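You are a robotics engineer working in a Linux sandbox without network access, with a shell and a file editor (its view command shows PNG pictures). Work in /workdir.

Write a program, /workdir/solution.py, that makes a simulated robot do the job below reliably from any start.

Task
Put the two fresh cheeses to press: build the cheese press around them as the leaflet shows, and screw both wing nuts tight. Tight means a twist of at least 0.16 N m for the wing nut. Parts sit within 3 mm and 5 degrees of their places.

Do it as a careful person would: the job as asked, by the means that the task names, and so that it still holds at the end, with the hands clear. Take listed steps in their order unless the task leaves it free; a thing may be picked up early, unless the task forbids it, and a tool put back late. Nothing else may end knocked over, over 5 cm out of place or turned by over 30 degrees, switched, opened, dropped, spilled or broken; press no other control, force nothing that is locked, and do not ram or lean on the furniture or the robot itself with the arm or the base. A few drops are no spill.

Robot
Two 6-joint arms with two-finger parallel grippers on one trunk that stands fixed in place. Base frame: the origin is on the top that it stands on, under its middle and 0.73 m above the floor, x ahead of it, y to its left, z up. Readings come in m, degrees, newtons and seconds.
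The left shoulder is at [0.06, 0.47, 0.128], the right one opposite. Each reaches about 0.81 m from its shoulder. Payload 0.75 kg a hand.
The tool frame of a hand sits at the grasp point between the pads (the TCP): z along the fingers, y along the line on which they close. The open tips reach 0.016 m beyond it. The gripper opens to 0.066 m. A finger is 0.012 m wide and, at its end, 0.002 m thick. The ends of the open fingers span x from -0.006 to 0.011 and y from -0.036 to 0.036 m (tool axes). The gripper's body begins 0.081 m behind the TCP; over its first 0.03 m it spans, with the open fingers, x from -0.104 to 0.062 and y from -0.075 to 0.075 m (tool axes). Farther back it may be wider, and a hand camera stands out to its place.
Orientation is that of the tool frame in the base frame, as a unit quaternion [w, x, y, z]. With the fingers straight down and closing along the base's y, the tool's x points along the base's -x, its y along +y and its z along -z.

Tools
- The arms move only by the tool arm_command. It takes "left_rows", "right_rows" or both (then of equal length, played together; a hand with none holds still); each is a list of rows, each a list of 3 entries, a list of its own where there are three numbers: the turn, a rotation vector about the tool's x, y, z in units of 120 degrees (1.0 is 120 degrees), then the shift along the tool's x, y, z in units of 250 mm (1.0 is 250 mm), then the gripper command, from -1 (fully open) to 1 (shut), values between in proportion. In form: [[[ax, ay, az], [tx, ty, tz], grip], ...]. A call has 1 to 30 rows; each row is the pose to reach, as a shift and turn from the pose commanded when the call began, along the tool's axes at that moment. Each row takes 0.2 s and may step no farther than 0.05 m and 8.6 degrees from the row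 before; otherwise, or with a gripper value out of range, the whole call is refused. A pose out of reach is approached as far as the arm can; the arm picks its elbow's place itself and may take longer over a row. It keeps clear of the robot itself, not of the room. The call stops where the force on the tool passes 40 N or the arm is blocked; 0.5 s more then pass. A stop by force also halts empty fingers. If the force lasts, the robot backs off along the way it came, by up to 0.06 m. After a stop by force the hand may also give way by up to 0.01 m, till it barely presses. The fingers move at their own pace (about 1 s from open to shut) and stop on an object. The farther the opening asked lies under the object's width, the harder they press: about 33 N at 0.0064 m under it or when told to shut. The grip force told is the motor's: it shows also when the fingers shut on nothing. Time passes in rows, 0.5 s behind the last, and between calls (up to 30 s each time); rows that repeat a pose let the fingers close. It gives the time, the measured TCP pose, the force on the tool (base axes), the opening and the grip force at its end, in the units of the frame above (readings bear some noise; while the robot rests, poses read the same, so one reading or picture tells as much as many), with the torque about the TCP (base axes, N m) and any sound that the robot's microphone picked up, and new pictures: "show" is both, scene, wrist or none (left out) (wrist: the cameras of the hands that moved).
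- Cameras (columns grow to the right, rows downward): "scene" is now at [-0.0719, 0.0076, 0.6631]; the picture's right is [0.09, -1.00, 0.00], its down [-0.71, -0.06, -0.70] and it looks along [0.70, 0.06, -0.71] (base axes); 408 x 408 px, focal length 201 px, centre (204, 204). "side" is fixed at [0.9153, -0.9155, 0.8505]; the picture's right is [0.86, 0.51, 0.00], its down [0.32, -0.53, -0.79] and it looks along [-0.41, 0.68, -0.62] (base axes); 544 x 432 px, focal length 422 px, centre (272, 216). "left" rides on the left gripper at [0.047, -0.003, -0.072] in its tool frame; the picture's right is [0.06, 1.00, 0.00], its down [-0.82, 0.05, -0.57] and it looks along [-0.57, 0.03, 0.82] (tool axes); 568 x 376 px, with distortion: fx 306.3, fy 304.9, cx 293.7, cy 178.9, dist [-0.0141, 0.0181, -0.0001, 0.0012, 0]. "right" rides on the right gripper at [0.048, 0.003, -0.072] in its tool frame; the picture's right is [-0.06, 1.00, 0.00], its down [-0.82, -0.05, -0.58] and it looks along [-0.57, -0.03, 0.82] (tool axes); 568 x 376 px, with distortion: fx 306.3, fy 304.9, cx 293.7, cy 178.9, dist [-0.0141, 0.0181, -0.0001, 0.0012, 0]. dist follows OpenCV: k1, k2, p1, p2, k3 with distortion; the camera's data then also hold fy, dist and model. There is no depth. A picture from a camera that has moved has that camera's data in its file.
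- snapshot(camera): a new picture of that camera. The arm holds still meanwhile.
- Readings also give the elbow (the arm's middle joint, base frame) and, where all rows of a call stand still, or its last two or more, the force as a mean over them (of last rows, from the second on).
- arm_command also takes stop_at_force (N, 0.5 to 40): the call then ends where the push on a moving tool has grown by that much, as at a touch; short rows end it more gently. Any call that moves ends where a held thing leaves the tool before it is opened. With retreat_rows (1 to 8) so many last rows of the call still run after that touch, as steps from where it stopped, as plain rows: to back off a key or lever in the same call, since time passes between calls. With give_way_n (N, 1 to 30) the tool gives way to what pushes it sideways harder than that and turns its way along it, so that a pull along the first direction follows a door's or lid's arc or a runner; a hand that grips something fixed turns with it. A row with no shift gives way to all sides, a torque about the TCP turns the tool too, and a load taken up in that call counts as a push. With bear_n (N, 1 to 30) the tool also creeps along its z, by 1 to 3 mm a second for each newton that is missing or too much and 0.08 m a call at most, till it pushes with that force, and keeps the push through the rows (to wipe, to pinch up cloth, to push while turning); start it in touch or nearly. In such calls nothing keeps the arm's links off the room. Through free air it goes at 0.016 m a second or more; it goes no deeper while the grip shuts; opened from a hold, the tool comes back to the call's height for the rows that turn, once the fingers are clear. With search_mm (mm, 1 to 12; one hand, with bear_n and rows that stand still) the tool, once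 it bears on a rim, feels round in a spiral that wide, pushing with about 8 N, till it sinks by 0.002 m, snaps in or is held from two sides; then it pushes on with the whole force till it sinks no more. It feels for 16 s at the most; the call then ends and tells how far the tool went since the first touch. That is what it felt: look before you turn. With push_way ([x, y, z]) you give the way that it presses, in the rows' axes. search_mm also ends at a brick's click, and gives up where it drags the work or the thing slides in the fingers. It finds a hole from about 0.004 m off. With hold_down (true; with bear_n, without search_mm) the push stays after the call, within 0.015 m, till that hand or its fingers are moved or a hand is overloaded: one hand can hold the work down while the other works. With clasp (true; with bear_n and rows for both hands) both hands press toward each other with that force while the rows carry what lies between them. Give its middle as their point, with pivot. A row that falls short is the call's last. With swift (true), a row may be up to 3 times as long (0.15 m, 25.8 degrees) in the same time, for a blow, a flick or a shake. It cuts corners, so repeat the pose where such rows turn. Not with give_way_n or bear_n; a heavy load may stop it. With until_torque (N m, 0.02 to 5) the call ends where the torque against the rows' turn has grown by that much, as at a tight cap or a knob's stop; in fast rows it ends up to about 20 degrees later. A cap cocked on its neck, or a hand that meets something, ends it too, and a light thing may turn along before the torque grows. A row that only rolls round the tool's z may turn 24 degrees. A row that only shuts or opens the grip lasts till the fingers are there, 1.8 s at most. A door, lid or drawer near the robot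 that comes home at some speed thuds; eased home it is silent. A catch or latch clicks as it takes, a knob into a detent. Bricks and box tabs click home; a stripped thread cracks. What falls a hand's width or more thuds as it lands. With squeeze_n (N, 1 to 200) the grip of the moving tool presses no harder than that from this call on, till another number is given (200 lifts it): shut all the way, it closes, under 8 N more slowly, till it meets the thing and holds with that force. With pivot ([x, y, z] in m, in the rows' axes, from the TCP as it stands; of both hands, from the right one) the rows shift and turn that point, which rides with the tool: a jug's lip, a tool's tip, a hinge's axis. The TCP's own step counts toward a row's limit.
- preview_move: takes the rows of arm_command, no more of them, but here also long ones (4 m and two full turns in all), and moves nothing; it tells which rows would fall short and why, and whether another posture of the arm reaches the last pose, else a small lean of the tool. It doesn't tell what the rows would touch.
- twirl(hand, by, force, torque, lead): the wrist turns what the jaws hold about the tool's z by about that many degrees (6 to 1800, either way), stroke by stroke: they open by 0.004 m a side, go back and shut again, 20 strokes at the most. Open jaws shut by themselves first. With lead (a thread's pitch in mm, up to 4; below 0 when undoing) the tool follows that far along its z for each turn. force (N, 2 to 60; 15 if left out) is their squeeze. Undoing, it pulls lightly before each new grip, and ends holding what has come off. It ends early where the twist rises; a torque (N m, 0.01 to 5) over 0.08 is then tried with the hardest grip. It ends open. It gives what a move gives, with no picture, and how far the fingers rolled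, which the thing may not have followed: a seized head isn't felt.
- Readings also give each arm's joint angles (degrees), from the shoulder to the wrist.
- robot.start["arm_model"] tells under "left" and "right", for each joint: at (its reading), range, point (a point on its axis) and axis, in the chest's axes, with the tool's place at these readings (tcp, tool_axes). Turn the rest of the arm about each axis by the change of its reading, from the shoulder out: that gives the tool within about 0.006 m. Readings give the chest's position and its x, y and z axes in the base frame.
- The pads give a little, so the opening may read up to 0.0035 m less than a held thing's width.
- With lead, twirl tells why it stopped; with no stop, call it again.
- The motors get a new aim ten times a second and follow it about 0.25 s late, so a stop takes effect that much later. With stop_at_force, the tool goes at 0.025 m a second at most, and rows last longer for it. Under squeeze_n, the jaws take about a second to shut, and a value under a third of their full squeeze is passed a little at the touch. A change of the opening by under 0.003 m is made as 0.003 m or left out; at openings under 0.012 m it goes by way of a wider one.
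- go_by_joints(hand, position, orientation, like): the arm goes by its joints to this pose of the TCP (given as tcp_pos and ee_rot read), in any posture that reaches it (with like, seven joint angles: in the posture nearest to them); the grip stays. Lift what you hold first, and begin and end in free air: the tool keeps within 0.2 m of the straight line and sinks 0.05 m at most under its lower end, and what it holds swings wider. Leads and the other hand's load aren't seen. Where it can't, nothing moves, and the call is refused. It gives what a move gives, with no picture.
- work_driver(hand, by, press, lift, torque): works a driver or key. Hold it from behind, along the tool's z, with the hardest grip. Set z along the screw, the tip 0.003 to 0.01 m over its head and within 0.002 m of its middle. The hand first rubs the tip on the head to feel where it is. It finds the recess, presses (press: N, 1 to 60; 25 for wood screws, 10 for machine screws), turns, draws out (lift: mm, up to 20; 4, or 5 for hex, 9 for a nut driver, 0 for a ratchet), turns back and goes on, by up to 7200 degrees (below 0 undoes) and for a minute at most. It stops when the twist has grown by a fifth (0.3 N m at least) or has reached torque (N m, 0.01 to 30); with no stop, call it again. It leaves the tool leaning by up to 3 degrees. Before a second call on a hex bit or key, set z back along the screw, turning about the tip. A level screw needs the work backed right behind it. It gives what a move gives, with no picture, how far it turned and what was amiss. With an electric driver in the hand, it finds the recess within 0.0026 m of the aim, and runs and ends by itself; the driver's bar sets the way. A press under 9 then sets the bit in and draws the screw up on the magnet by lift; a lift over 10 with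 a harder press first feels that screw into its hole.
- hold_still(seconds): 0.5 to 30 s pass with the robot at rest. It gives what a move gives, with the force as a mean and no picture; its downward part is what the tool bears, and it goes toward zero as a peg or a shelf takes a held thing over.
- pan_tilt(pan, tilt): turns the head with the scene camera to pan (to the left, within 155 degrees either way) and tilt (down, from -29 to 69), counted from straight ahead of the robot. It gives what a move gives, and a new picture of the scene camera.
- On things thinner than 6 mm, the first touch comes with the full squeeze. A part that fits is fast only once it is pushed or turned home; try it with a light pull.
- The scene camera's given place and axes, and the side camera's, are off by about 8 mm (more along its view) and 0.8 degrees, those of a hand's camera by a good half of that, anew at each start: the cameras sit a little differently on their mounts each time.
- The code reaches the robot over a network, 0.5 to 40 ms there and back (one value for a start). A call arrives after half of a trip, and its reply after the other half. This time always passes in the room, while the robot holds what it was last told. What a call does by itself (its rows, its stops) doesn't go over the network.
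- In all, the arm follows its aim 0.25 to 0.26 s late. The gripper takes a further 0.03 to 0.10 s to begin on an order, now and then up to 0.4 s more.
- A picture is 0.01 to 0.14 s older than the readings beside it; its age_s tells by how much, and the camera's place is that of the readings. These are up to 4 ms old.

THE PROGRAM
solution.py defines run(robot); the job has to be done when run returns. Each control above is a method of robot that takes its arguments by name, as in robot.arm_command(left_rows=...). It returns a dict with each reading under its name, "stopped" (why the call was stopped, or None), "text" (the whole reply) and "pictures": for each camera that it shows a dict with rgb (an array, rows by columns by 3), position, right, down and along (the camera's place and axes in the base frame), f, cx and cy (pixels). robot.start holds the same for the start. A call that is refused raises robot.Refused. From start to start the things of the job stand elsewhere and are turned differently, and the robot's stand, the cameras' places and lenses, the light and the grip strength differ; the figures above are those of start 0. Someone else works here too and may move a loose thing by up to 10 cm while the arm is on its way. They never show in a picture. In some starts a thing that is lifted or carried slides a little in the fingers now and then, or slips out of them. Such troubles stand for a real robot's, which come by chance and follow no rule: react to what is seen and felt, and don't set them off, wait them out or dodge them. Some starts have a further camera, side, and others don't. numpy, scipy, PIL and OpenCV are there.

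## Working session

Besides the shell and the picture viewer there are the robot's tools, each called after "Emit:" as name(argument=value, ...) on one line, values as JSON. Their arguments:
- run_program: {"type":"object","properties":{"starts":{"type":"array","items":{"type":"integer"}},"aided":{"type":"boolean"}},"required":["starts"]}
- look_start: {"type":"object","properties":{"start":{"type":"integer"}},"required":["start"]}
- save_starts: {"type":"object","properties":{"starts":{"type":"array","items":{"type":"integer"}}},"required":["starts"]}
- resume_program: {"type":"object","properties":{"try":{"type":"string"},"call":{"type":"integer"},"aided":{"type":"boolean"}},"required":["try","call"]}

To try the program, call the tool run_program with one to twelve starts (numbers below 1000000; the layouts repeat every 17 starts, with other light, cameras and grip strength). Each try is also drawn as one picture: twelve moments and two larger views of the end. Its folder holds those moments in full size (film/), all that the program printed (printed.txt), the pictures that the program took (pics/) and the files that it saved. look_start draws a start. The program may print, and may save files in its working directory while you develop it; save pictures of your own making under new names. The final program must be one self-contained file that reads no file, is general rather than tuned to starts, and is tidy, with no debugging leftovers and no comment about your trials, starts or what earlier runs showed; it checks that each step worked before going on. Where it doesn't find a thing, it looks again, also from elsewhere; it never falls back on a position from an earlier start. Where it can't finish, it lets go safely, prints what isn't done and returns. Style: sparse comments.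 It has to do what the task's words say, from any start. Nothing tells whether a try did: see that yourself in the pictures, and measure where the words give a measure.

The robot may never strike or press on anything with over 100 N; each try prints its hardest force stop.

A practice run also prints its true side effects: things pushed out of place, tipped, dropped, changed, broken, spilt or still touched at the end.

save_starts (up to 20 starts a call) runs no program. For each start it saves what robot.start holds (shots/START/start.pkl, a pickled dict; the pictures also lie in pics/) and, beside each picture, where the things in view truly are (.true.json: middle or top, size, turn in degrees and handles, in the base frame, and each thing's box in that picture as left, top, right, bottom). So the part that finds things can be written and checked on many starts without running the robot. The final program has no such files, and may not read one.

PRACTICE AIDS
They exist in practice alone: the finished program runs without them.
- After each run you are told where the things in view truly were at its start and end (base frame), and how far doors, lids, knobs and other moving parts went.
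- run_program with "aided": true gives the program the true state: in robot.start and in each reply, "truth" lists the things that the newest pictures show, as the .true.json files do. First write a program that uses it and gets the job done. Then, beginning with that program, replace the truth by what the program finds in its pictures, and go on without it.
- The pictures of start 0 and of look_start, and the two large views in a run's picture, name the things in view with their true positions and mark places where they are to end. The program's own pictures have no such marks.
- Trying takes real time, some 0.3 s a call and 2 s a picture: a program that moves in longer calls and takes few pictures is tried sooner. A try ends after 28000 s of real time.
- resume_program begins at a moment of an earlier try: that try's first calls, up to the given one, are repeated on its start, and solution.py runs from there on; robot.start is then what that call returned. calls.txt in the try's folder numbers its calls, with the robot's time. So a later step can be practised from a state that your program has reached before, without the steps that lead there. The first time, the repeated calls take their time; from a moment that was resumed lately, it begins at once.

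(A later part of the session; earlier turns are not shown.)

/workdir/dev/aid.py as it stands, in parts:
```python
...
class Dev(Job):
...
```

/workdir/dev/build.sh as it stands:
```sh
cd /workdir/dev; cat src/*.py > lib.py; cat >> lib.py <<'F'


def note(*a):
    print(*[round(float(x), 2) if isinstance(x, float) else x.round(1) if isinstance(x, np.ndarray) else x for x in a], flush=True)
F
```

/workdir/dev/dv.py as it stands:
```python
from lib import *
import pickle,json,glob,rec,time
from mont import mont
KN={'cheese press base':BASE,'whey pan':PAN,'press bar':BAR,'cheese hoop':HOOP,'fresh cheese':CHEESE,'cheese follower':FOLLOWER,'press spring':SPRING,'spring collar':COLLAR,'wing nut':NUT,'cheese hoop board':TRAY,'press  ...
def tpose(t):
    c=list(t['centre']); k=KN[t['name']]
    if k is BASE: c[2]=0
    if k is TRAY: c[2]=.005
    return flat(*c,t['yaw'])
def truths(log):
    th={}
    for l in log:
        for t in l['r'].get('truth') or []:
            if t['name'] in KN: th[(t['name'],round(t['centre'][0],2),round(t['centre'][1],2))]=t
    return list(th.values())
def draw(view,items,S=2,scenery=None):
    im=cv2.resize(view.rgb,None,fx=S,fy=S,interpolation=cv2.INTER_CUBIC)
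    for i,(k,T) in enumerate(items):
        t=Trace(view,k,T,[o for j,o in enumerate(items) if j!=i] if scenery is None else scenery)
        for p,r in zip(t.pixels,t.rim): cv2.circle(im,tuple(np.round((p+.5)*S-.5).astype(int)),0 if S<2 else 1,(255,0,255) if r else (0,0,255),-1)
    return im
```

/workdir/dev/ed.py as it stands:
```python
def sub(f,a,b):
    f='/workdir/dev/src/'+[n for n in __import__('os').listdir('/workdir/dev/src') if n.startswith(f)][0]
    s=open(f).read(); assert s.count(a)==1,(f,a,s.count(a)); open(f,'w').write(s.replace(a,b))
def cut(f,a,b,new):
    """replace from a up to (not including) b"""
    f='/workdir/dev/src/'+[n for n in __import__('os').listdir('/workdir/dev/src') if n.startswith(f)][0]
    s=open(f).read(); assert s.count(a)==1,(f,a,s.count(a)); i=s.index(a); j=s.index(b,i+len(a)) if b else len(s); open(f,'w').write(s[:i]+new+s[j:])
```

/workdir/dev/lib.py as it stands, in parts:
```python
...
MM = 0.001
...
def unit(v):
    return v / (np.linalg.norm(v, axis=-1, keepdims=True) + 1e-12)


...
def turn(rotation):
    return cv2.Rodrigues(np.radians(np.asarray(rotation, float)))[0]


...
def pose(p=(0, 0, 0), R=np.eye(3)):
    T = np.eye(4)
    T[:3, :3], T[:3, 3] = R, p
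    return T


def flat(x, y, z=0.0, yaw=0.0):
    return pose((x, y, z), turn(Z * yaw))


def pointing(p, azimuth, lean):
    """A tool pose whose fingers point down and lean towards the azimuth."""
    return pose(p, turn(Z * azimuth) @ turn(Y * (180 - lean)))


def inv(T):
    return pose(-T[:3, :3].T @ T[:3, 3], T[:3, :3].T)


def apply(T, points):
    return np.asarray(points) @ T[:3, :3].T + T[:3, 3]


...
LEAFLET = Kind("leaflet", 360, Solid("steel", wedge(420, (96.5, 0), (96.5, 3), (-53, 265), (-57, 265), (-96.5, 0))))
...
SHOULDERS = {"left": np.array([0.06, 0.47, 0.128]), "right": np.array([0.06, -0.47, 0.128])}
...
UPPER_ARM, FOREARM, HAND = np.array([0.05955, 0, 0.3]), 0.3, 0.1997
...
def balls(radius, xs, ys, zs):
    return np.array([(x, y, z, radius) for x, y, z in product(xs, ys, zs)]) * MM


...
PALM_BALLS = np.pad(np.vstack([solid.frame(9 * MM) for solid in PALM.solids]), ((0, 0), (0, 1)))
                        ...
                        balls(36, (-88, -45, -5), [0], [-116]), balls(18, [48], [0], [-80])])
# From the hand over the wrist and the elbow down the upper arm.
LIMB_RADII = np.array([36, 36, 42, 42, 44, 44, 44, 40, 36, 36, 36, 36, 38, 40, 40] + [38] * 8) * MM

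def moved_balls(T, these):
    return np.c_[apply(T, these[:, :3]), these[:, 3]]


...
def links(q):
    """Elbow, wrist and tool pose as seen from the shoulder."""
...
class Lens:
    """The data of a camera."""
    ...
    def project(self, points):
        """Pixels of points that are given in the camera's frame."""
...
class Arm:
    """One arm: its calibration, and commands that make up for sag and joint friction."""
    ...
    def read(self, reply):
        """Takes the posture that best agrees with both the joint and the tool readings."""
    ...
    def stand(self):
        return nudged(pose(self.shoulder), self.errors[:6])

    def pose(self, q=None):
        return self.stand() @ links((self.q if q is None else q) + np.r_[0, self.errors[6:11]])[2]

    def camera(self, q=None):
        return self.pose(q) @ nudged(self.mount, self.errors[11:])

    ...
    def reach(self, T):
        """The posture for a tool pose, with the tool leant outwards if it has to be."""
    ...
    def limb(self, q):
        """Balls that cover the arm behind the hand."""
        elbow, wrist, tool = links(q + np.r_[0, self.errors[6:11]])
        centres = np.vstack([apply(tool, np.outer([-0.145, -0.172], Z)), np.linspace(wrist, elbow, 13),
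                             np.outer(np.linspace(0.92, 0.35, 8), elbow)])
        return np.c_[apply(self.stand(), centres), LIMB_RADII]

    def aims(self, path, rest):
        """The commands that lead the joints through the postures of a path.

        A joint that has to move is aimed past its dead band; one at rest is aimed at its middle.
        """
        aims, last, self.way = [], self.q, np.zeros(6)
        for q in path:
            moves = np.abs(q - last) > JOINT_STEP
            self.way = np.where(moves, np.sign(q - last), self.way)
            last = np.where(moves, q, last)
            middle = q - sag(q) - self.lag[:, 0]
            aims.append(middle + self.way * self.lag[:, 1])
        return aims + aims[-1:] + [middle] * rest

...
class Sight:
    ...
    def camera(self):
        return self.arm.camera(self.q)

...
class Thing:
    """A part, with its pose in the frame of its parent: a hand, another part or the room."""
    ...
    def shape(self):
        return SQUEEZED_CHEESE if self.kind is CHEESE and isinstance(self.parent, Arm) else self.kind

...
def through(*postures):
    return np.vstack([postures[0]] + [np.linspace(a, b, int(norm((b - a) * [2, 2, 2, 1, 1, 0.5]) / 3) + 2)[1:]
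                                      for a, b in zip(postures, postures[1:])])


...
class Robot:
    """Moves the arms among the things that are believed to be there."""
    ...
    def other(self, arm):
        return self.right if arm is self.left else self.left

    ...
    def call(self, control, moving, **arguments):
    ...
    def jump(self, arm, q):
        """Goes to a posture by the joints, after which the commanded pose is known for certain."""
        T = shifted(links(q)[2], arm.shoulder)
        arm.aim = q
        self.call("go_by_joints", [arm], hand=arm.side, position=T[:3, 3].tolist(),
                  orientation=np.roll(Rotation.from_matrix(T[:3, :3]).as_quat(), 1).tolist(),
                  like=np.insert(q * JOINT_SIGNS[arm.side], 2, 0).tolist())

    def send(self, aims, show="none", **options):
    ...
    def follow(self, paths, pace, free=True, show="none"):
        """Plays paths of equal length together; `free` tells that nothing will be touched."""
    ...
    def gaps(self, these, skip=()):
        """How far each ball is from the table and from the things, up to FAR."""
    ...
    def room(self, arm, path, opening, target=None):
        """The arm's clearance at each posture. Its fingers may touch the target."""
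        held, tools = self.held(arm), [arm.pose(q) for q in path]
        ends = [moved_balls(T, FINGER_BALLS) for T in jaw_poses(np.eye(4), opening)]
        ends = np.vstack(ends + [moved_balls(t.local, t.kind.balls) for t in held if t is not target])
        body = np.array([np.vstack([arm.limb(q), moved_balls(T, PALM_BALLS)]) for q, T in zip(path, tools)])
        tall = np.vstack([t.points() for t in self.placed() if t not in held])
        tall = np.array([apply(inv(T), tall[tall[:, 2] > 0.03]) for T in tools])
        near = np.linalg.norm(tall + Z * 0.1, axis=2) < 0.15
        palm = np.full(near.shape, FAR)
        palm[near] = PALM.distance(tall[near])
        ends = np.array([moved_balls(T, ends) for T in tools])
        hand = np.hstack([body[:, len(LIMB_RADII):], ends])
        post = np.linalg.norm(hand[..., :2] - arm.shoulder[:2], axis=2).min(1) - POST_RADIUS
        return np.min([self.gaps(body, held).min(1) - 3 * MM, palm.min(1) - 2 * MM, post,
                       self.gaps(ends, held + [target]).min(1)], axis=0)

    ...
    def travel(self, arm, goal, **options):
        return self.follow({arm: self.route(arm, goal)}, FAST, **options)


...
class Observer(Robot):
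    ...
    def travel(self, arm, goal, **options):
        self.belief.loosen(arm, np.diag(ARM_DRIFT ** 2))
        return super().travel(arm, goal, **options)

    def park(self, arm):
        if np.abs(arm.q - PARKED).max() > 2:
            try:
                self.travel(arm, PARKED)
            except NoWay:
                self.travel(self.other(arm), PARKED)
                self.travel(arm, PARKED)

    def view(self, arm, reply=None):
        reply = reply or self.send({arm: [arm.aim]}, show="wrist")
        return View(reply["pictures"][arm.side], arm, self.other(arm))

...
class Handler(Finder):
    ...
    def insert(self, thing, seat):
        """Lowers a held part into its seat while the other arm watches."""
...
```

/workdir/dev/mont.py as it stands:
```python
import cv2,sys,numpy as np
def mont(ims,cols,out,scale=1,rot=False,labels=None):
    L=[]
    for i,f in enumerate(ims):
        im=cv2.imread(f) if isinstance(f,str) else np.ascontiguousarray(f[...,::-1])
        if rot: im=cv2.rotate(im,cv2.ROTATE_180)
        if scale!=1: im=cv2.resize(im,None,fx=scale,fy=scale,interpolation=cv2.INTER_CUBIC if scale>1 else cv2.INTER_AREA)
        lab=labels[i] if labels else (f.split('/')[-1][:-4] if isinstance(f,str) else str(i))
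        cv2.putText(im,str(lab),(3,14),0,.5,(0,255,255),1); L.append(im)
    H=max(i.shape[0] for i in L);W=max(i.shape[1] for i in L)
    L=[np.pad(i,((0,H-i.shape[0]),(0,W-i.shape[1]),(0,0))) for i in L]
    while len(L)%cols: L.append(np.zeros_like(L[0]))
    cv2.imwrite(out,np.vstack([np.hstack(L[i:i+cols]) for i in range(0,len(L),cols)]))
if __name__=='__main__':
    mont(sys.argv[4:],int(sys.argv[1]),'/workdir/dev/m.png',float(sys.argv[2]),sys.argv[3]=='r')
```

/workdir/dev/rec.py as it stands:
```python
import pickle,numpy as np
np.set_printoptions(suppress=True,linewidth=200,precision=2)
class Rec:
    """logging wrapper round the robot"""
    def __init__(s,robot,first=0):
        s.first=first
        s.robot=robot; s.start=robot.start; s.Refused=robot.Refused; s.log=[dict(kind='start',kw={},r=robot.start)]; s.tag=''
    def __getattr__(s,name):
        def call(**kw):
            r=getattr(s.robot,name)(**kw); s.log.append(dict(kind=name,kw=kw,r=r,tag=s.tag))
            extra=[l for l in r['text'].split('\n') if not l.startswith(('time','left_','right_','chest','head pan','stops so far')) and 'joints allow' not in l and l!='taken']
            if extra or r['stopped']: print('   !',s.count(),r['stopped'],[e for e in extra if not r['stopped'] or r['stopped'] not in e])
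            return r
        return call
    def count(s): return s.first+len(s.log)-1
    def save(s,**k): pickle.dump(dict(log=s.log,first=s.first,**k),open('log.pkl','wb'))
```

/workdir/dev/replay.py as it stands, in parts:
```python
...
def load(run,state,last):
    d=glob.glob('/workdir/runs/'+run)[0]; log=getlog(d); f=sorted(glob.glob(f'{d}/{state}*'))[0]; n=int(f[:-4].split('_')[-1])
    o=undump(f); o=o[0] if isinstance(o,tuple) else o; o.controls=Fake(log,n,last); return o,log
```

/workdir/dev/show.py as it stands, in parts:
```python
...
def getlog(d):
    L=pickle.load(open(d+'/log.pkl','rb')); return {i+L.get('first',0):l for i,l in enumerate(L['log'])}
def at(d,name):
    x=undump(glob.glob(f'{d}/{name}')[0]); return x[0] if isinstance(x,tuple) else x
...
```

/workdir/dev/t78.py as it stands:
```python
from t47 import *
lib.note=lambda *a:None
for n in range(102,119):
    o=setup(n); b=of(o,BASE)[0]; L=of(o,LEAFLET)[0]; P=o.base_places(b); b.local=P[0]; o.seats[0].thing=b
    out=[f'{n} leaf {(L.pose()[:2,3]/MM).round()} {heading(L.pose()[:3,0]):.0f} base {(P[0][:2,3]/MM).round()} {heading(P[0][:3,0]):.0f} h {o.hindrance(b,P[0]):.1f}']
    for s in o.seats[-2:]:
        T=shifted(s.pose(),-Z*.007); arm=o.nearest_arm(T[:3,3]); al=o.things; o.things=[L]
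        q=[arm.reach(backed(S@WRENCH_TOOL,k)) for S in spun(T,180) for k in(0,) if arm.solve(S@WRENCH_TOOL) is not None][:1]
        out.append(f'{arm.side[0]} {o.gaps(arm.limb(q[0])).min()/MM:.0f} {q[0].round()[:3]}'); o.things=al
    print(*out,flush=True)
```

```bash
cd /workdir/dev; ls /workdir/shots | tr '\n' ' '; cat > t79.py <<'E'
from dv import *
import sys
ims=[]
for n in sys.argv[1:]:
    S=pickle.load(open(f'/workdir/shots/{n}/start.pkl','rb'))
    if 'side' not in S['pictures']: continue
    p=S['pictures']['side']; L=Lens(p); K=4
    im=cv2.resize(p['rgb'],None,fx=K,fy=K,interpolation=cv2.INTER_CUBIC); im=(255*(im/255)**.55).astype(np.uint8)
    for side in SHOULDERS:
        a=Arm(side,S); B=a.limb(a.q); loc=apply(inv(L.pose),B[:,:3]); px=(L.project(loc)+.5)*K; o=im.copy()
        for c,r,z in list(zip(px,B[:,3],loc[:,2]))[::2]: cv2.circle(o,tuple(c.astype(int)),int(r/z*L.focal[0]*K),(255,0,255),1)
        R=turn(Z*a.q[0])@turn(Y*a.q[1]); pts=(L.project(apply(inv(L.pose),np.array([a.shoulder,a.shoulder+R@[0,0,.3],a.shoulder+R@UPPER_ARM])))+.5)*K
        cv2.polylines(o,[pts.astype(np.int32)],False,(255,255,0),1)
        c=(px[-4]+px[8])/2; x,y=(c-250).astype(int).clip(0); ims.append(o[y:y+500,x:x+500]); print(n,side,a.q.round())
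ims=[cv2.copyMakeBorder(i,0,500-i.shape[0],0,500-i.shape[1],0) for i in ims[:6]]
mont(ims,3,'m.png')
E
python t79.py $(ls /workdir/shots | head -8)
```

```text
0 1 10 11 12 13 14 15 16 2 3 4 5 6 7 8 9 0 left [-51.  14.  74.   0.  93. -51.]
0 right [-40.   2.  81.  -0.  98. -39.]
1 left [-51.  15.  65.   0. 101. -51.]
1 right [ 53.  23.  53.   0. 105.  52.]
10 left [-54.  26.  55.  -0. 100. -53.]
10 right [41.  8. 82.  0. 91. 40.]
11 left [-51.  10.  79.   0.  92. -51.]
11 right [-46.   3.  79.  -0. 100. -45.]
12 left [-42.  14.  74.  -0.  93. -42.]
12 right [ 50.  10.  66.   0. 106.  50.]
13 left [-53.  23.  61.  -0.  98. -53.]
13 right [41.  9. 80. -0. 91. 41.]
14 left [-50.   4.  77.  -0. 100. -49.]
14 right [ 51.  15.  64.   0. 102.  51.]
15 left [-54.  26.  56.  -0.  99. -53.]
15 right [-51.   2.  83.  -0.  97. -51.]
```

View /workdir/dev/m.png

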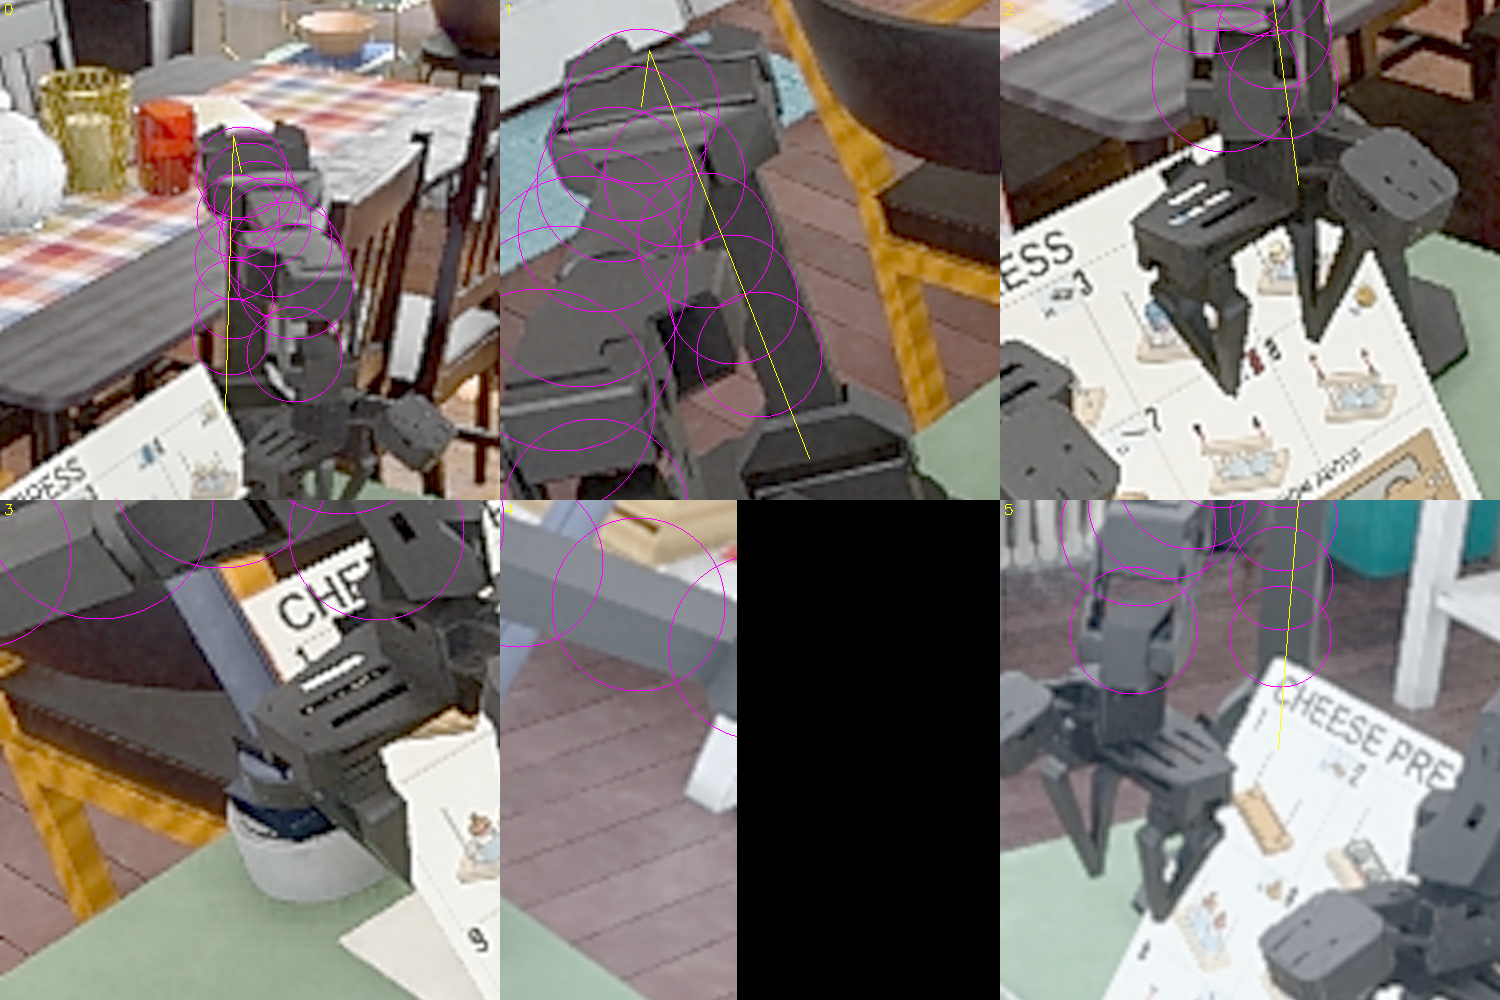

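```bash
cd /workdir/dev; cat > t80.py <<'E'
from show import *
cands=[]
for run in ('040*124','040*126','040*129'):
    d=glob.glob('/workdir/runs/'+run)[0]; o=at(d,'state_end*'); log=getlog(d)
    for i,l in log.items():
        if i==0 or not l['r']['pictures']: continue
        for a in o.arms: a.read(l['r'])
        for a in o.arms:
            if a.side in l['r']['pictures']:
                b=o.other(a); R=turn(Z*b.q[0])@turn(Y*b.q[1]); P=apply(b.stand(),np.outer([.12,.2,.3],R[:,2]))
                loc=apply(inv(a.camera()),P); px=a.lens.project(loc)
                ok=(loc[:,2]>.05)&(px>0).all(1)&(px<a.lens.size).all(1)
                if ok.sum()>=2: cands.append((ok.sum(),abs(unit(P[1]-a.camera()[:3,3])@R[:,1]),run,i,a.side,loc[1,2]))
    del log
cands.sort(reverse=True); print(len(cands),cands[:12])
E
export OMP_NUM_THREADS=1 OPENBLAS_NUM_THREADS=1; python t80.py
```

```text
59 [(np.int64(2), np.float64(0.31582511338034513), '040*126', 303, 'left', np.float64(0.6162406344882679)), (np.int64(2), np.float64(0.2991369509889417), '040*124', 416, 'left', np.float64(0.3858770063249274)), (np.int64(2), np.float64(0.2980723832645922), '040*124', 427, 'left', np.float64(0.38630134073051614)), (np.int64(2), np.float64(0.2960818568316287), '040*124', 642, 'left', np.float64(0.4769712652523014)), (np.int64(2), np.float64(0.28220192528257315), '040*124', 432, 'left', np.float64(0.39041377631476365)), (np.int64(2), np.float64(0.27762176118302845), '040*124', 322, 'left', np.float64(0.5546078752410127)), (np.int64(2), np.float64(0.26983905915971035), '040*124', 287, 'left', np.float64(0.555151098318115)), (np.int64(2), np.float64(0.2628701404756271), '040*126', 298, 'left', np.float64(0.6019078996063878)), (np.int64(2), np.float64(0.26245636554138135), '040*126', 252, 'left',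 np.float64(0.5968901499266303)), (np.int64(2), np.float64(0.26056715772905503), '040*126', 286, 'left', np.float64(0.600770674205741)), (np.int64(2), np.float64(0.25892989944148526), '040*124', 307, 'left', np.float64(0.5436670561449455)), (np.int64(2), np.float64(0.2588590485806514), '040*124', 276, 'left', np.float64(0.5457591157957586))]
```

```bash
cd /workdir; cat > solution.py <<'E'
import sys; sys.path.insert(0,'/workdir/dev')
from aid import *
def run(robot):
    R=Rec(robot); o=Dev(R); o.things=[Thing(UNSEEN,np.eye(4))]
    for a in o.arms: o.jump(a,a.q-[0,8,0,0,0,0])
    for a in o.arms: o.park(a)
    o.follow({o.right:through(o.right.q,np.array([0,25,50,0,80,0]))},FAST)
    o.call('pan_tilt',[],pan=-65,tilt=38)
    o.follow({o.left:through(o.left.q,np.array([0,-25,85,0,40,0]),np.array([-75,-25,85,0,20,0]))},FAST,show='wrist')
    o.follow({o.right:through(o.right.q,np.array([0,-10,80,0,80,0]))},FAST)
    o.view(o.left); o.call('pan_tilt',[],pan=-75,tilt=35)
    R.save()
E
```

```text
(no output)
```

Emit:
run_program(starts=[111], aided=true)

```text
start 111: the program ran to its end; ended at 24 s after 11 calls; force stops 0; side effects: none; picture: runs/041_start111/film.png
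truly, at the start (base frame, m): cheese press base middle [0.467, 0.076, 0.08], turned 79.0 degrees; whey pan middle [0.434, -0.349, 0.019], turned -90.0 degrees; press bar middle [0.53, -0.174, 0.019], turned -177.0 degrees; cheese hoop middle [0.54, 0.493, 0.03], turned -67.0 degrees; fresh cheese middle [0.499, 0.276, 0.025], turned -114.0 degrees; cheese follower middle [0.418, 0.346, 0.028], turned 31.0 degrees; press spring middle [0.64, -0.38, 0.015], turned -15.0 degrees; spring collar middle [0.655, -0.289, 0.015], turned 93.0 degrees; cheese hoop middle [0.654, 0.431, 0.034], turned 52.0 degrees; fresh cheese middle [0.669, 0.328, 0.025], turned 79.0 degrees; cheese follower middle [0.423, 0.453, 0.028], turned 136.0 degrees; press spring middle [0.596, -0.306, 0.025], turned -166.0 degrees; spring collar middle [0.517, -0.371, 0.015], turned -91.0 degrees; wing nut middle [0.613, -0.221, 0.018], turned 8.0 degrees; wing nut middle [0.459, -0.123, 0.008], turned -120.0 degrees; leaflet middle [0.243, -0.079, 0.133], turned 93.0 degrees
truly, at the end (base frame, m): cheese press base middle [0.467, 0.076, 0.08], turned 79.0 degrees; whey pan middle [0.434, -0.349, 0.019], turned -90.0 degrees; press bar middle [0.53, -0.174, 0.019], turned -177.0 degrees; cheese hoop middle [0.54, 0.493, 0.03], turned -67.0 degrees; fresh cheese middle [0.499, 0.276, 0.025], turned -114.0 degrees; cheese follower middle [0.418, 0.346, 0.028], turned 31.0 degrees; press spring middle [0.64, -0.38, 0.015], turned -15.0 degrees; spring collar middle [0.655, -0.289, 0.015], turned 93.0 degrees; cheese hoop middle [0.654, 0.431, 0.034], turned 52.0 degrees; fresh cheese middle [0.669, 0.328, 0.025], turned 79.0 degrees; cheese follower middle [0.423, 0.453, 0.028], turned 136.0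 degrees; press spring middle [0.596, -0.306, 0.025], turned -166.0 degrees; spring collar middle [0.517, -0.371, 0.015], turned -91.0 degrees; wing nut middle [0.613, -0.221, 0.018], turned 8.0 degrees; wing nut middle [0.459, -0.123, 0.008], turned -120.0 degrees; press bar board middle [0.533, -0.254, 0.009], turned 93.0 degrees
```

```bash
cd /workdir/dev; cat > t81.py <<'E'
from dv import *
log=pickle.load(open('/workdir/runs/041_start111/log.pkl','rb'))['log']; ims=[]
a=Arm('right',log[0]['r'])
for l in log[1:]:
    a.read(l['r'])
    for nm,p in l['r']['pictures'].items():
        L=Lens(p); K=3 if nm=='scene' else 3
        im=cv2.resize(p['rgb'],None,fx=K,fy=K,interpolation=cv2.INTER_CUBIC); o=(255*(im/255)**.55).astype(np.uint8)
        pr=lambda P:(L.project(apply(inv(L.pose),P))+.5)*K
        B=a.limb(a.q); loc=apply(inv(L.pose),B[:,:3]); px=pr(B[:,:3])
        for c,r,z in list(zip(px,B[:,3],loc[:,2]))[::2]: cv2.circle(o,tuple(c.astype(int)),int(r/z*L.focal[0]*K),(255,0,255),1)
        R=turn(Z*a.q[0])@turn(Y*a.q[1])
        for x in(-.02,.02): cv2.polylines(o,[pr(a.shoulder+np.array([[x,.02,0],[x,.02,.3]])@R.T).astype(np.int32)],False,(255,255,0),1)
        cv2.polylines(o,[pr(a.shoulder+np.array([[0,0,0],[0,0,.3],UPPER_ARM])@R.T).astype(np.int32)],False,(0,255,255),1)
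        c=px[-7]; x,y=(c-330).astype(int).clip(0); o=o[y:y+660,x:x+660]; ims.append(cv2.copyMakeBorder(o,0,660-o.shape[0],0,660-o.shape[1],0)); print(nm,a.q.round())
mont(ims,2,'m.png')
E
python t81.py
```

```text
scene [-0. 25. 50. -0. 80. -0.]
left [-0. 25. 50. -0. 80. -0.]
left [  0. -10.  80.   0.  80.   0.]
scene [  0. -10.  80.   0.  80.   0.]
```

View /workdir/dev/m.png

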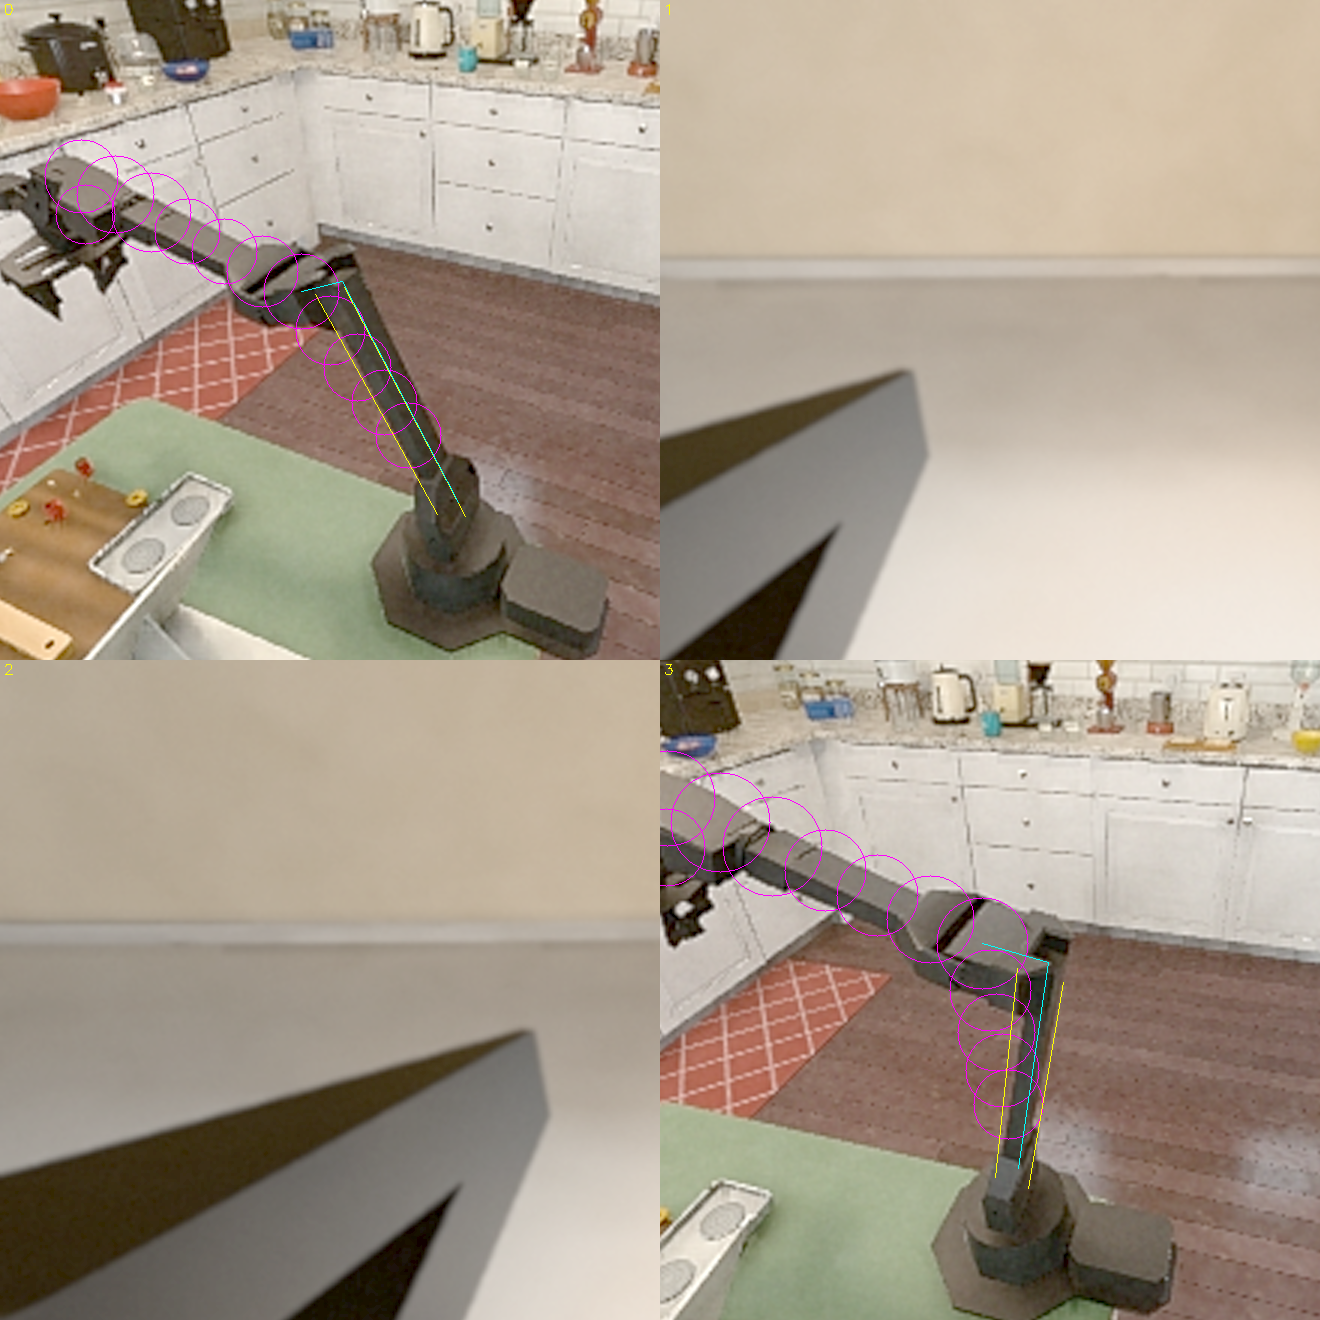

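```bash
cd /workdir; cat > solution.py <<'E'
import sys; sys.path.insert(0,'/workdir/dev')
from aid import *
def run(robot):
    R=Rec(robot); o=Dev(R); o.things=[Thing(UNSEEN,np.eye(4))]
    for a in o.arms: o.jump(a,a.q-[0,8,0,0,0,0])
    for a in o.arms: o.park(a)
    a=o.right; L=Thing(LEAFLET,flat(.244,-.08,0,3)); o.things=[L]
    def leaf(r): return [np.r_[np.array(t['centre'])/MM,t['yaw'],t['tilt']] for t in r['truth'] if t['name']=='leaflet'][0]
    for q0 in (38,42,46,50,56):
        o.follow({a:through(a.q,np.array([a.q[0],15,40,0,20,0]),np.array([q0,15,40,0,20,0]),np.array([q0,34,32,0,20,0]))},FAST)
        L0=None
        for q1 in range(36,61,2):
            try: r=o.follow({a:through(a.q,np.array([q0,q1,32,0,20,0]))},SLOW,free=False,show='scene')
            except Trouble as t: print(t); break
            l=leaf(r); L0=l if L0 is None else L0
            bad=np.abs(l-L0).max()>1.1 or q1-a.q[1]>1.0 or abs(a.q[0]-q0)>.7
            if bad or q1==60: print(q0,q1,a.q[:3].round(1),l,l-L0,np.round(r['right_force']),'model gap',(o.gaps(a.limb(a.q)).min()/MM).round()); break
    o.follow({a:through(a.q,np.array([a.q[0],15,40,0,20,0]))},FAST)
    R.save()
E
```

```text
(no output)
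```

Emit:
run_program(starts=[111], aided=true)

```text
start 111: the program crashed; ended at 18 s after 7 calls; force stops 0; side effects: none; picture: runs/042_start111/film.png
truly, at the start (base frame, m): cheese press base middle [0.467, 0.076, 0.08], turned 79.0 degrees; whey pan middle [0.434, -0.349, 0.019], turned -90.0 degrees; press bar middle [0.53, -0.174, 0.019], turned -177.0 degrees; cheese hoop middle [0.54, 0.493, 0.03], turned -67.0 degrees; fresh cheese middle [0.499, 0.276, 0.025], turned -114.0 degrees; cheese follower middle [0.418, 0.346, 0.028], turned 31.0 degrees; press spring middle [0.64, -0.38, 0.015], turned -15.0 degrees; spring collar middle [0.655, -0.289, 0.015], turned 93.0 degrees; cheese hoop middle [0.654, 0.431, 0.034], turned 52.0 degrees; fresh cheese middle [0.669, 0.328, 0.025], turned 79.0 degrees; cheese follower middle [0.423, 0.453, 0.028], turned 136.0 degrees; press spring middle [0.596, -0.306, 0.025], turned -166.0 degrees; spring collar middle [0.517, -0.371, 0.015], turned -91.0 degrees; wing nut middle [0.613, -0.221, 0.018], turned 8.0 degrees; wing nut middle [0.459, -0.123, 0.008], turned -120.0 degrees; leaflet middle [0.243, -0.079, 0.133], turned 93.0 degrees
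truly, at the end (base frame, m): cheese press base middle [0.467, 0.076, 0.08], turned 79.0 degrees; whey pan middle [0.434, -0.349, 0.019], turned -90.0 degrees; press bar middle [0.53, -0.174, 0.019], turned -177.0 degrees; cheese hoop middle [0.54, 0.493, 0.03], turned -67.0 degrees; fresh cheese middle [0.499, 0.276, 0.025], turned -114.0 degrees; cheese follower middle [0.418, 0.346, 0.028], turned 31.0 degrees; press spring middle [0.64, -0.38, 0.015], turned -15.0 degrees; spring collar middle [0.655, -0.289, 0.015], turned 93.0 degrees; cheese hoop middle [0.654, 0.431, 0.034], turned 52.0 degrees; fresh cheese middle [0.669, 0.328, 0.025], turned 79.0 degrees; cheese follower middle [0.423, 0.453, 0.028], turned 136.0 degrees; press spring middle [0.596, -0.306, 0.025], turned -166.0 degrees; spring collar middle [0.517, -0.371, 0.015], turned -91.0 degrees; wing nut middle [0.613, -0.221, 0.018], turned 8.0 degrees; wing nut middle [0.459, -0.123, 0.008], turned -120.0 degrees; cheese hoop board middle [0.524, 0.354, 0.005], turned 90.0 degrees
Traceback (most recent call last):
  File "solution.py", line 15, in run
    l=leaf(r); L0=l if L0 is None else L0
  File "solution.py", line 8, in leaf
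    def leaf(r): return [np.r_[np.array(t['centre'])/MM,t['yaw'],t['tilt']] for t in r['truth'] if t['name']=='leaflet'][0]
                        ~~~~~~~~~~~~~~~~~~~~~~~~~~~~~~~~~~~~~~~~~~~~~~~~~~~~~~~~~~~~~~~~~~~~~~~~~~~~~~~~~~~~~~~~~~~~~~~~^^^
IndexError: list index out of range
```

```bash
cd /workdir; python - <<'E'
s=open('solution.py').read()
s=s.replace("    a=o.right; L=","    o.travel(o.left,o.left.reach(pointing((.52,.2,.3),-135,-15)))\n    a=o.right; L=")
s=s.replace("SLOW,free=False,show='scene')","SLOW,free=False); r=o.send({o.left:[o.left.aim]},show='wrist')")
s=s.replace("def leaf(r): return [np.r_[np.array(t['centre'])/MM,t['yaw'],t['tilt']] for t in r['truth'] if t['name']=='leaflet'][0]","def leaf(r): return ([np.r_[np.array(t['centre'])/MM,t['yaw'],t['tilt']] for t in r['truth'] if t['name']=='leaflet']+[np.zeros(5)])[0]")
s=s.replace("np.array([q0,34,32,0,20,0])","np.array([q0,34,32,0,20,0])").replace("for q0 in (38,42,46,50,56)","for q0 in (39,43,47,51,56)")
open('solution.py','w').write(s)
E
```

```text
(no output)
```

Emit:
run_program(starts=[111], aided=true)

```text
start 111: the program ran to its end; ended at 137 s after 86 calls; force stops 0; side effects: none; picture: runs/043_start111/film.png
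truly, at the start (base frame, m): cheese press base middle [0.467, 0.076, 0.08], turned 79.0 degrees; whey pan middle [0.434, -0.349, 0.019], turned -90.0 degrees; press bar middle [0.53, -0.174, 0.019], turned -177.0 degrees; cheese hoop middle [0.54, 0.493, 0.03], turned -67.0 degrees; fresh cheese middle [0.499, 0.276, 0.025], turned -114.0 degrees; cheese follower middle [0.418, 0.346, 0.028], turned 31.0 degrees; press spring middle [0.64, -0.38, 0.015], turned -15.0 degrees; spring collar middle [0.655, -0.289, 0.015], turned 93.0 degrees; cheese hoop middle [0.654, 0.431, 0.034], turned 52.0 degrees; fresh cheese middle [0.669, 0.328, 0.025], turned 79.0 degrees; cheese follower middle [0.423, 0.453, 0.028], turned 136.0 degrees; press spring middle [0.596, -0.306, 0.025], turned -166.0 degrees; spring collar middle [0.517, -0.371, 0.015], turned -91.0 degrees; wing nut middle [0.613, -0.221, 0.018], turned 8.0 degrees; wing nut middle [0.459, -0.123, 0.008], turned -120.0 degrees; leaflet middle [0.243, -0.079, 0.133], turned 93.0 degrees
truly, at the end (base frame, m): cheese press base middle [0.467, 0.076, 0.08], turned 79.0 degrees; whey pan middle [0.434, -0.349, 0.019], turned -90.0 degrees; press bar middle [0.53, -0.174, 0.019], turned -177.0 degrees; cheese hoop middle [0.54, 0.493, 0.03], turned -67.0 degrees; fresh cheese middle [0.499, 0.276, 0.025], turned -114.0 degrees; cheese follower middle [0.418, 0.346, 0.028], turned 31.0 degrees; press spring middle [0.64, -0.38, 0.015], turned -15.0 degrees; spring collar middle [0.655, -0.289, 0.015], turned 93.0 degrees; cheese hoop middle [0.654, 0.431, 0.034], turned 52.0 degrees; fresh cheese middle [0.669, 0.328, 0.025], turned 79.0 degrees; cheese follower middle [0.423, 0.453, 0.028], turned 136.0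 degrees; press spring middle [0.596, -0.306, 0.025], turned -166.0 degrees; spring collar middle [0.517, -0.371, 0.015], turned -91.0 degrees; wing nut middle [0.613, -0.221, 0.018], turned 8.0 degrees; wing nut middle [0.459, -0.123, 0.008], turned -120.0 degrees; cheese hoop board middle [0.524, 0.354, 0.005], turned 90.0 degrees
   ! 24 None ['the right upper arm leant on something, up to 15 N']
   ! 25 None ['the right upper arm leant on something, up to 14 N']
39 52 [38.9 50.8 32.6] [0. 0. 0. 0. 0.] [0. 0. 0. 0. 0.] [-5. -5.  0.] model gap -1.0
   ! 26 None ['the right upper arm leant on something, up to 14 N']
   ! 41 None ['the right upper arm leant on something, up to 15 N']
   ! 42 None ['the right upper arm leant on something, up to 15 N']
43 50 [43.  48.9 32.3] [0. 0. 0. 0. 0.] [0. 0. 0. 0. 0.] [-4. -3. -0.] model gap -11.0
   ! 43 None ['the right upper arm leant on something, up to 15 N']
   ! 58 None ['the right upper arm leant on something, up to 23 N']
   ! 59 None ['the right upper arm leant on something, up to 24 N']
47 50 [46.9 48.8 31.8] [0. 0. 0. 0. 0.] [0. 0. 0. 0. 0.] [-4. -5. -1.] model gap -22.0
   ! 60 None ['the right upper arm leant on something, up to 24 N']
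51 42 [50.7 40.4 31.7] [0. 0. 0. 0. 0.] [0. 0. 0. 0. 0.] [-3. -6.  6.] model gap -16.0
   ! 82 None ['the right upper arm leant on something, up to 9 N']
   ! 83 None ['the right upper arm leant on something, up to 7 N']
   ! 84 None ['the right upper arm leant on something, up to 26 N']
   ! 85 None ['the right upper arm leant on something, up to 26 N']
56 50 [55.9 48.6 32.1] [0. 0. 0. 0. 0.] [0. 0. 0. 0. 0.] [-5. -9. -1.] model gap -34.0
   ! 86 None ['the right upper arm leant on something, up to 27 N']
```

```bash
cd /workdir/dev; cat > e44.py <<'E'
from ed import *
cut('d_','# From the hand over the wrist','def moved_balls','''# From the hand over the wrist to the elbow.
LIMB_RADII = np.array([36, 36, 42, 42, 44, 44, 44, 40, 36, 36, 36, 36, 38, 40, 40]) * MM
UPPER_ARM_BALLS = np.vstack([balls(26, [0.185 * z - 21], (-32, -11, 11, 32), [z]) for z in range(140, 301, 20)]
                            + [balls(28, (60, 100), (-25, 25), [300])])


''')
cut('d_','        elbow, wrist, tool = links(q + np.r_','    def aims(','''        q = q + np.r_[0, self.errors[6:11]]
        elbow, wrist, tool = links(q)
        centres = np.vstack([apply(tool, np.outer([-0.145, -0.172], Z)), np.linspace(wrist, elbow, 13)])
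        upper = moved_balls(pose(R=turn(Z * q[0]) @ turn(Y * q[1])), UPPER_ARM_BALLS)
        return moved_balls(self.stand(), np.vstack([np.c_[centres, LIMB_RADII], upper]))

''')
sub('d_''','''
                            + [balls(28, (60, 100), (-25, 25), [300])])''','''
                            + [balls(28, [60], (-25, 25), [300])])''')
sub('g_','body[:, len(LIMB_RADII):]','body[:, -len(PALM_BALLS):]')
E
python e44.py; bash build.sh; export OMP_NUM_THREADS=1 OPENBLAS_NUM_THREADS=1; python - <<'E'
from dv import *
log=pickle.load(open('/workdir/runs/043_start111/log.pkl','rb'))['log']
class C: start=log[0]['r']
o=Robot(C); a=o.right; o.things=[Thing(LEAFLET,flat(.243,-.079,0,3))]
for i in (22,23,24,38,40,41,55,57,58,78,80,81,82,83,84):
    a.read(log[i]['r']); print(i,a.q[:3].round(1),'leant' in log[i]['r']['text'],(o.gaps(a.limb(a.q)).min()/MM).round(1))
E
python t78.py
```

```text
22 [39.  49.3 32.6] False -7.3
23 [39.  49.4 32.6] False -7.4
24 [38.9 50.7 32.6] True -9.0
38 [43.  45.6 32.4] False -0.4
40 [43.  47.5 32.5] False -7.3
41 [43.  48.9 32.3] True -12.5
55 [47.  45.8 32.2] False -1.0
57 [47.  47.6 32.1] False -7.7
58 [46.9 48.7 31.8] True -11.0
78 [55.9 43.6 33. ] False -0.9
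80 [55.9 45.7 32.8] False -9.9
81 [55.9 45.7 32.7] False -10.2
82 [55.9 47.4 32.3] True -17.7
83 [55.9 47.4 32.3] True -17.7
84 [55.9 48.6 32.1] True -23.1
102 leaf [180.  88.] 1 base [380.  80.] 80 h 4.3 l 30 [-41.  17.  77.] r 30 [56. 44. 32.]
103 leaf [189. 146.] -5 base [370.  50.] 90 h 2.4 l 30 [-46.  18.  76.] r 30 [55. 34. 50.]
104 leaf [ 169. -100.] 2 base [360. -20.] 90 h 1.0 l 30 [-53.  28.  61.] r 30 [50. 20. 73.]
105 leaf [201.  48.] 3 base [390.  20.] 90 h 2.2 l 30 [-45.  25.  66.] r 30 [48. 31. 55.]
106 leaf [183.   2.] 7 base [390. -20.] 90 h 1.7 l 30 [-50.  32.  53.] r 30 [47. 24. 67.]
107 leaf [188.  27.] -8 base [380. -30.] 85 h 1.0 l 30 [-51.  33.  51.] r 30 [47. 20. 73.]
108 leaf [203. -22.] 1 base [390.  40.] 90 h 2.6 l 30 [-46.  22.  70.] r 30 [50. 36. 47.]
109 leaf [208. 105.] -9 base [400.  20.] 90 h 2.4 l 30 [-45.  26.  63.] r 30 [49. 34. 51.]
110 leaf [207. -81.] -3 base [400.  20.] 90 h 2.3 l 30 [-46.  27.  63.] r 27 [48. 33. 52.]
111 leaf [243. -79.] 3 base [420.  40.] 90 h 5.7 l 30 [-44.  26.  64.] r -1 [47. 45. 31.]
112 leaf [ 193. -141.] 4 base [380. -60.] 90 h 1.0 l 30 [-53.  39.  40.] r 30 [43. 17. 78.]
113 leaf [179. -71.] 0 base [370. -40.] 90 h 0.9 l 30 [-53.  33.  53.] r 30 [46. 19. 75.]
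114 leaf [160. -51.] -1 base [350.  -0.] 85 h 0.9 l 30 [-50.  23.  68.] r 30 [53. 20. 73.]
115 leaf [212.  44.] 3 base [400. -30.] 95 h 1.7 l 30 [-50.  34.  50.] r 30 [45. 26. 63.]
116 leaf [192. 106.] -3 base [380.  60.] 85 h 2.9 l 30 [-43.  18.  75.] r 30 [53. 38. 42.]
117 leaf [199. -52.] -1 base [380. -40.] 90 h 1.0 l 30 [-52.  35.  49.] r 30 [45. 19. 73.]
118 leaf [198. -60.] -11 base [420.  20.] 90 h 2.7 l 30 [-44.  31.  55.] r 30 [47. 37. 44.]
```

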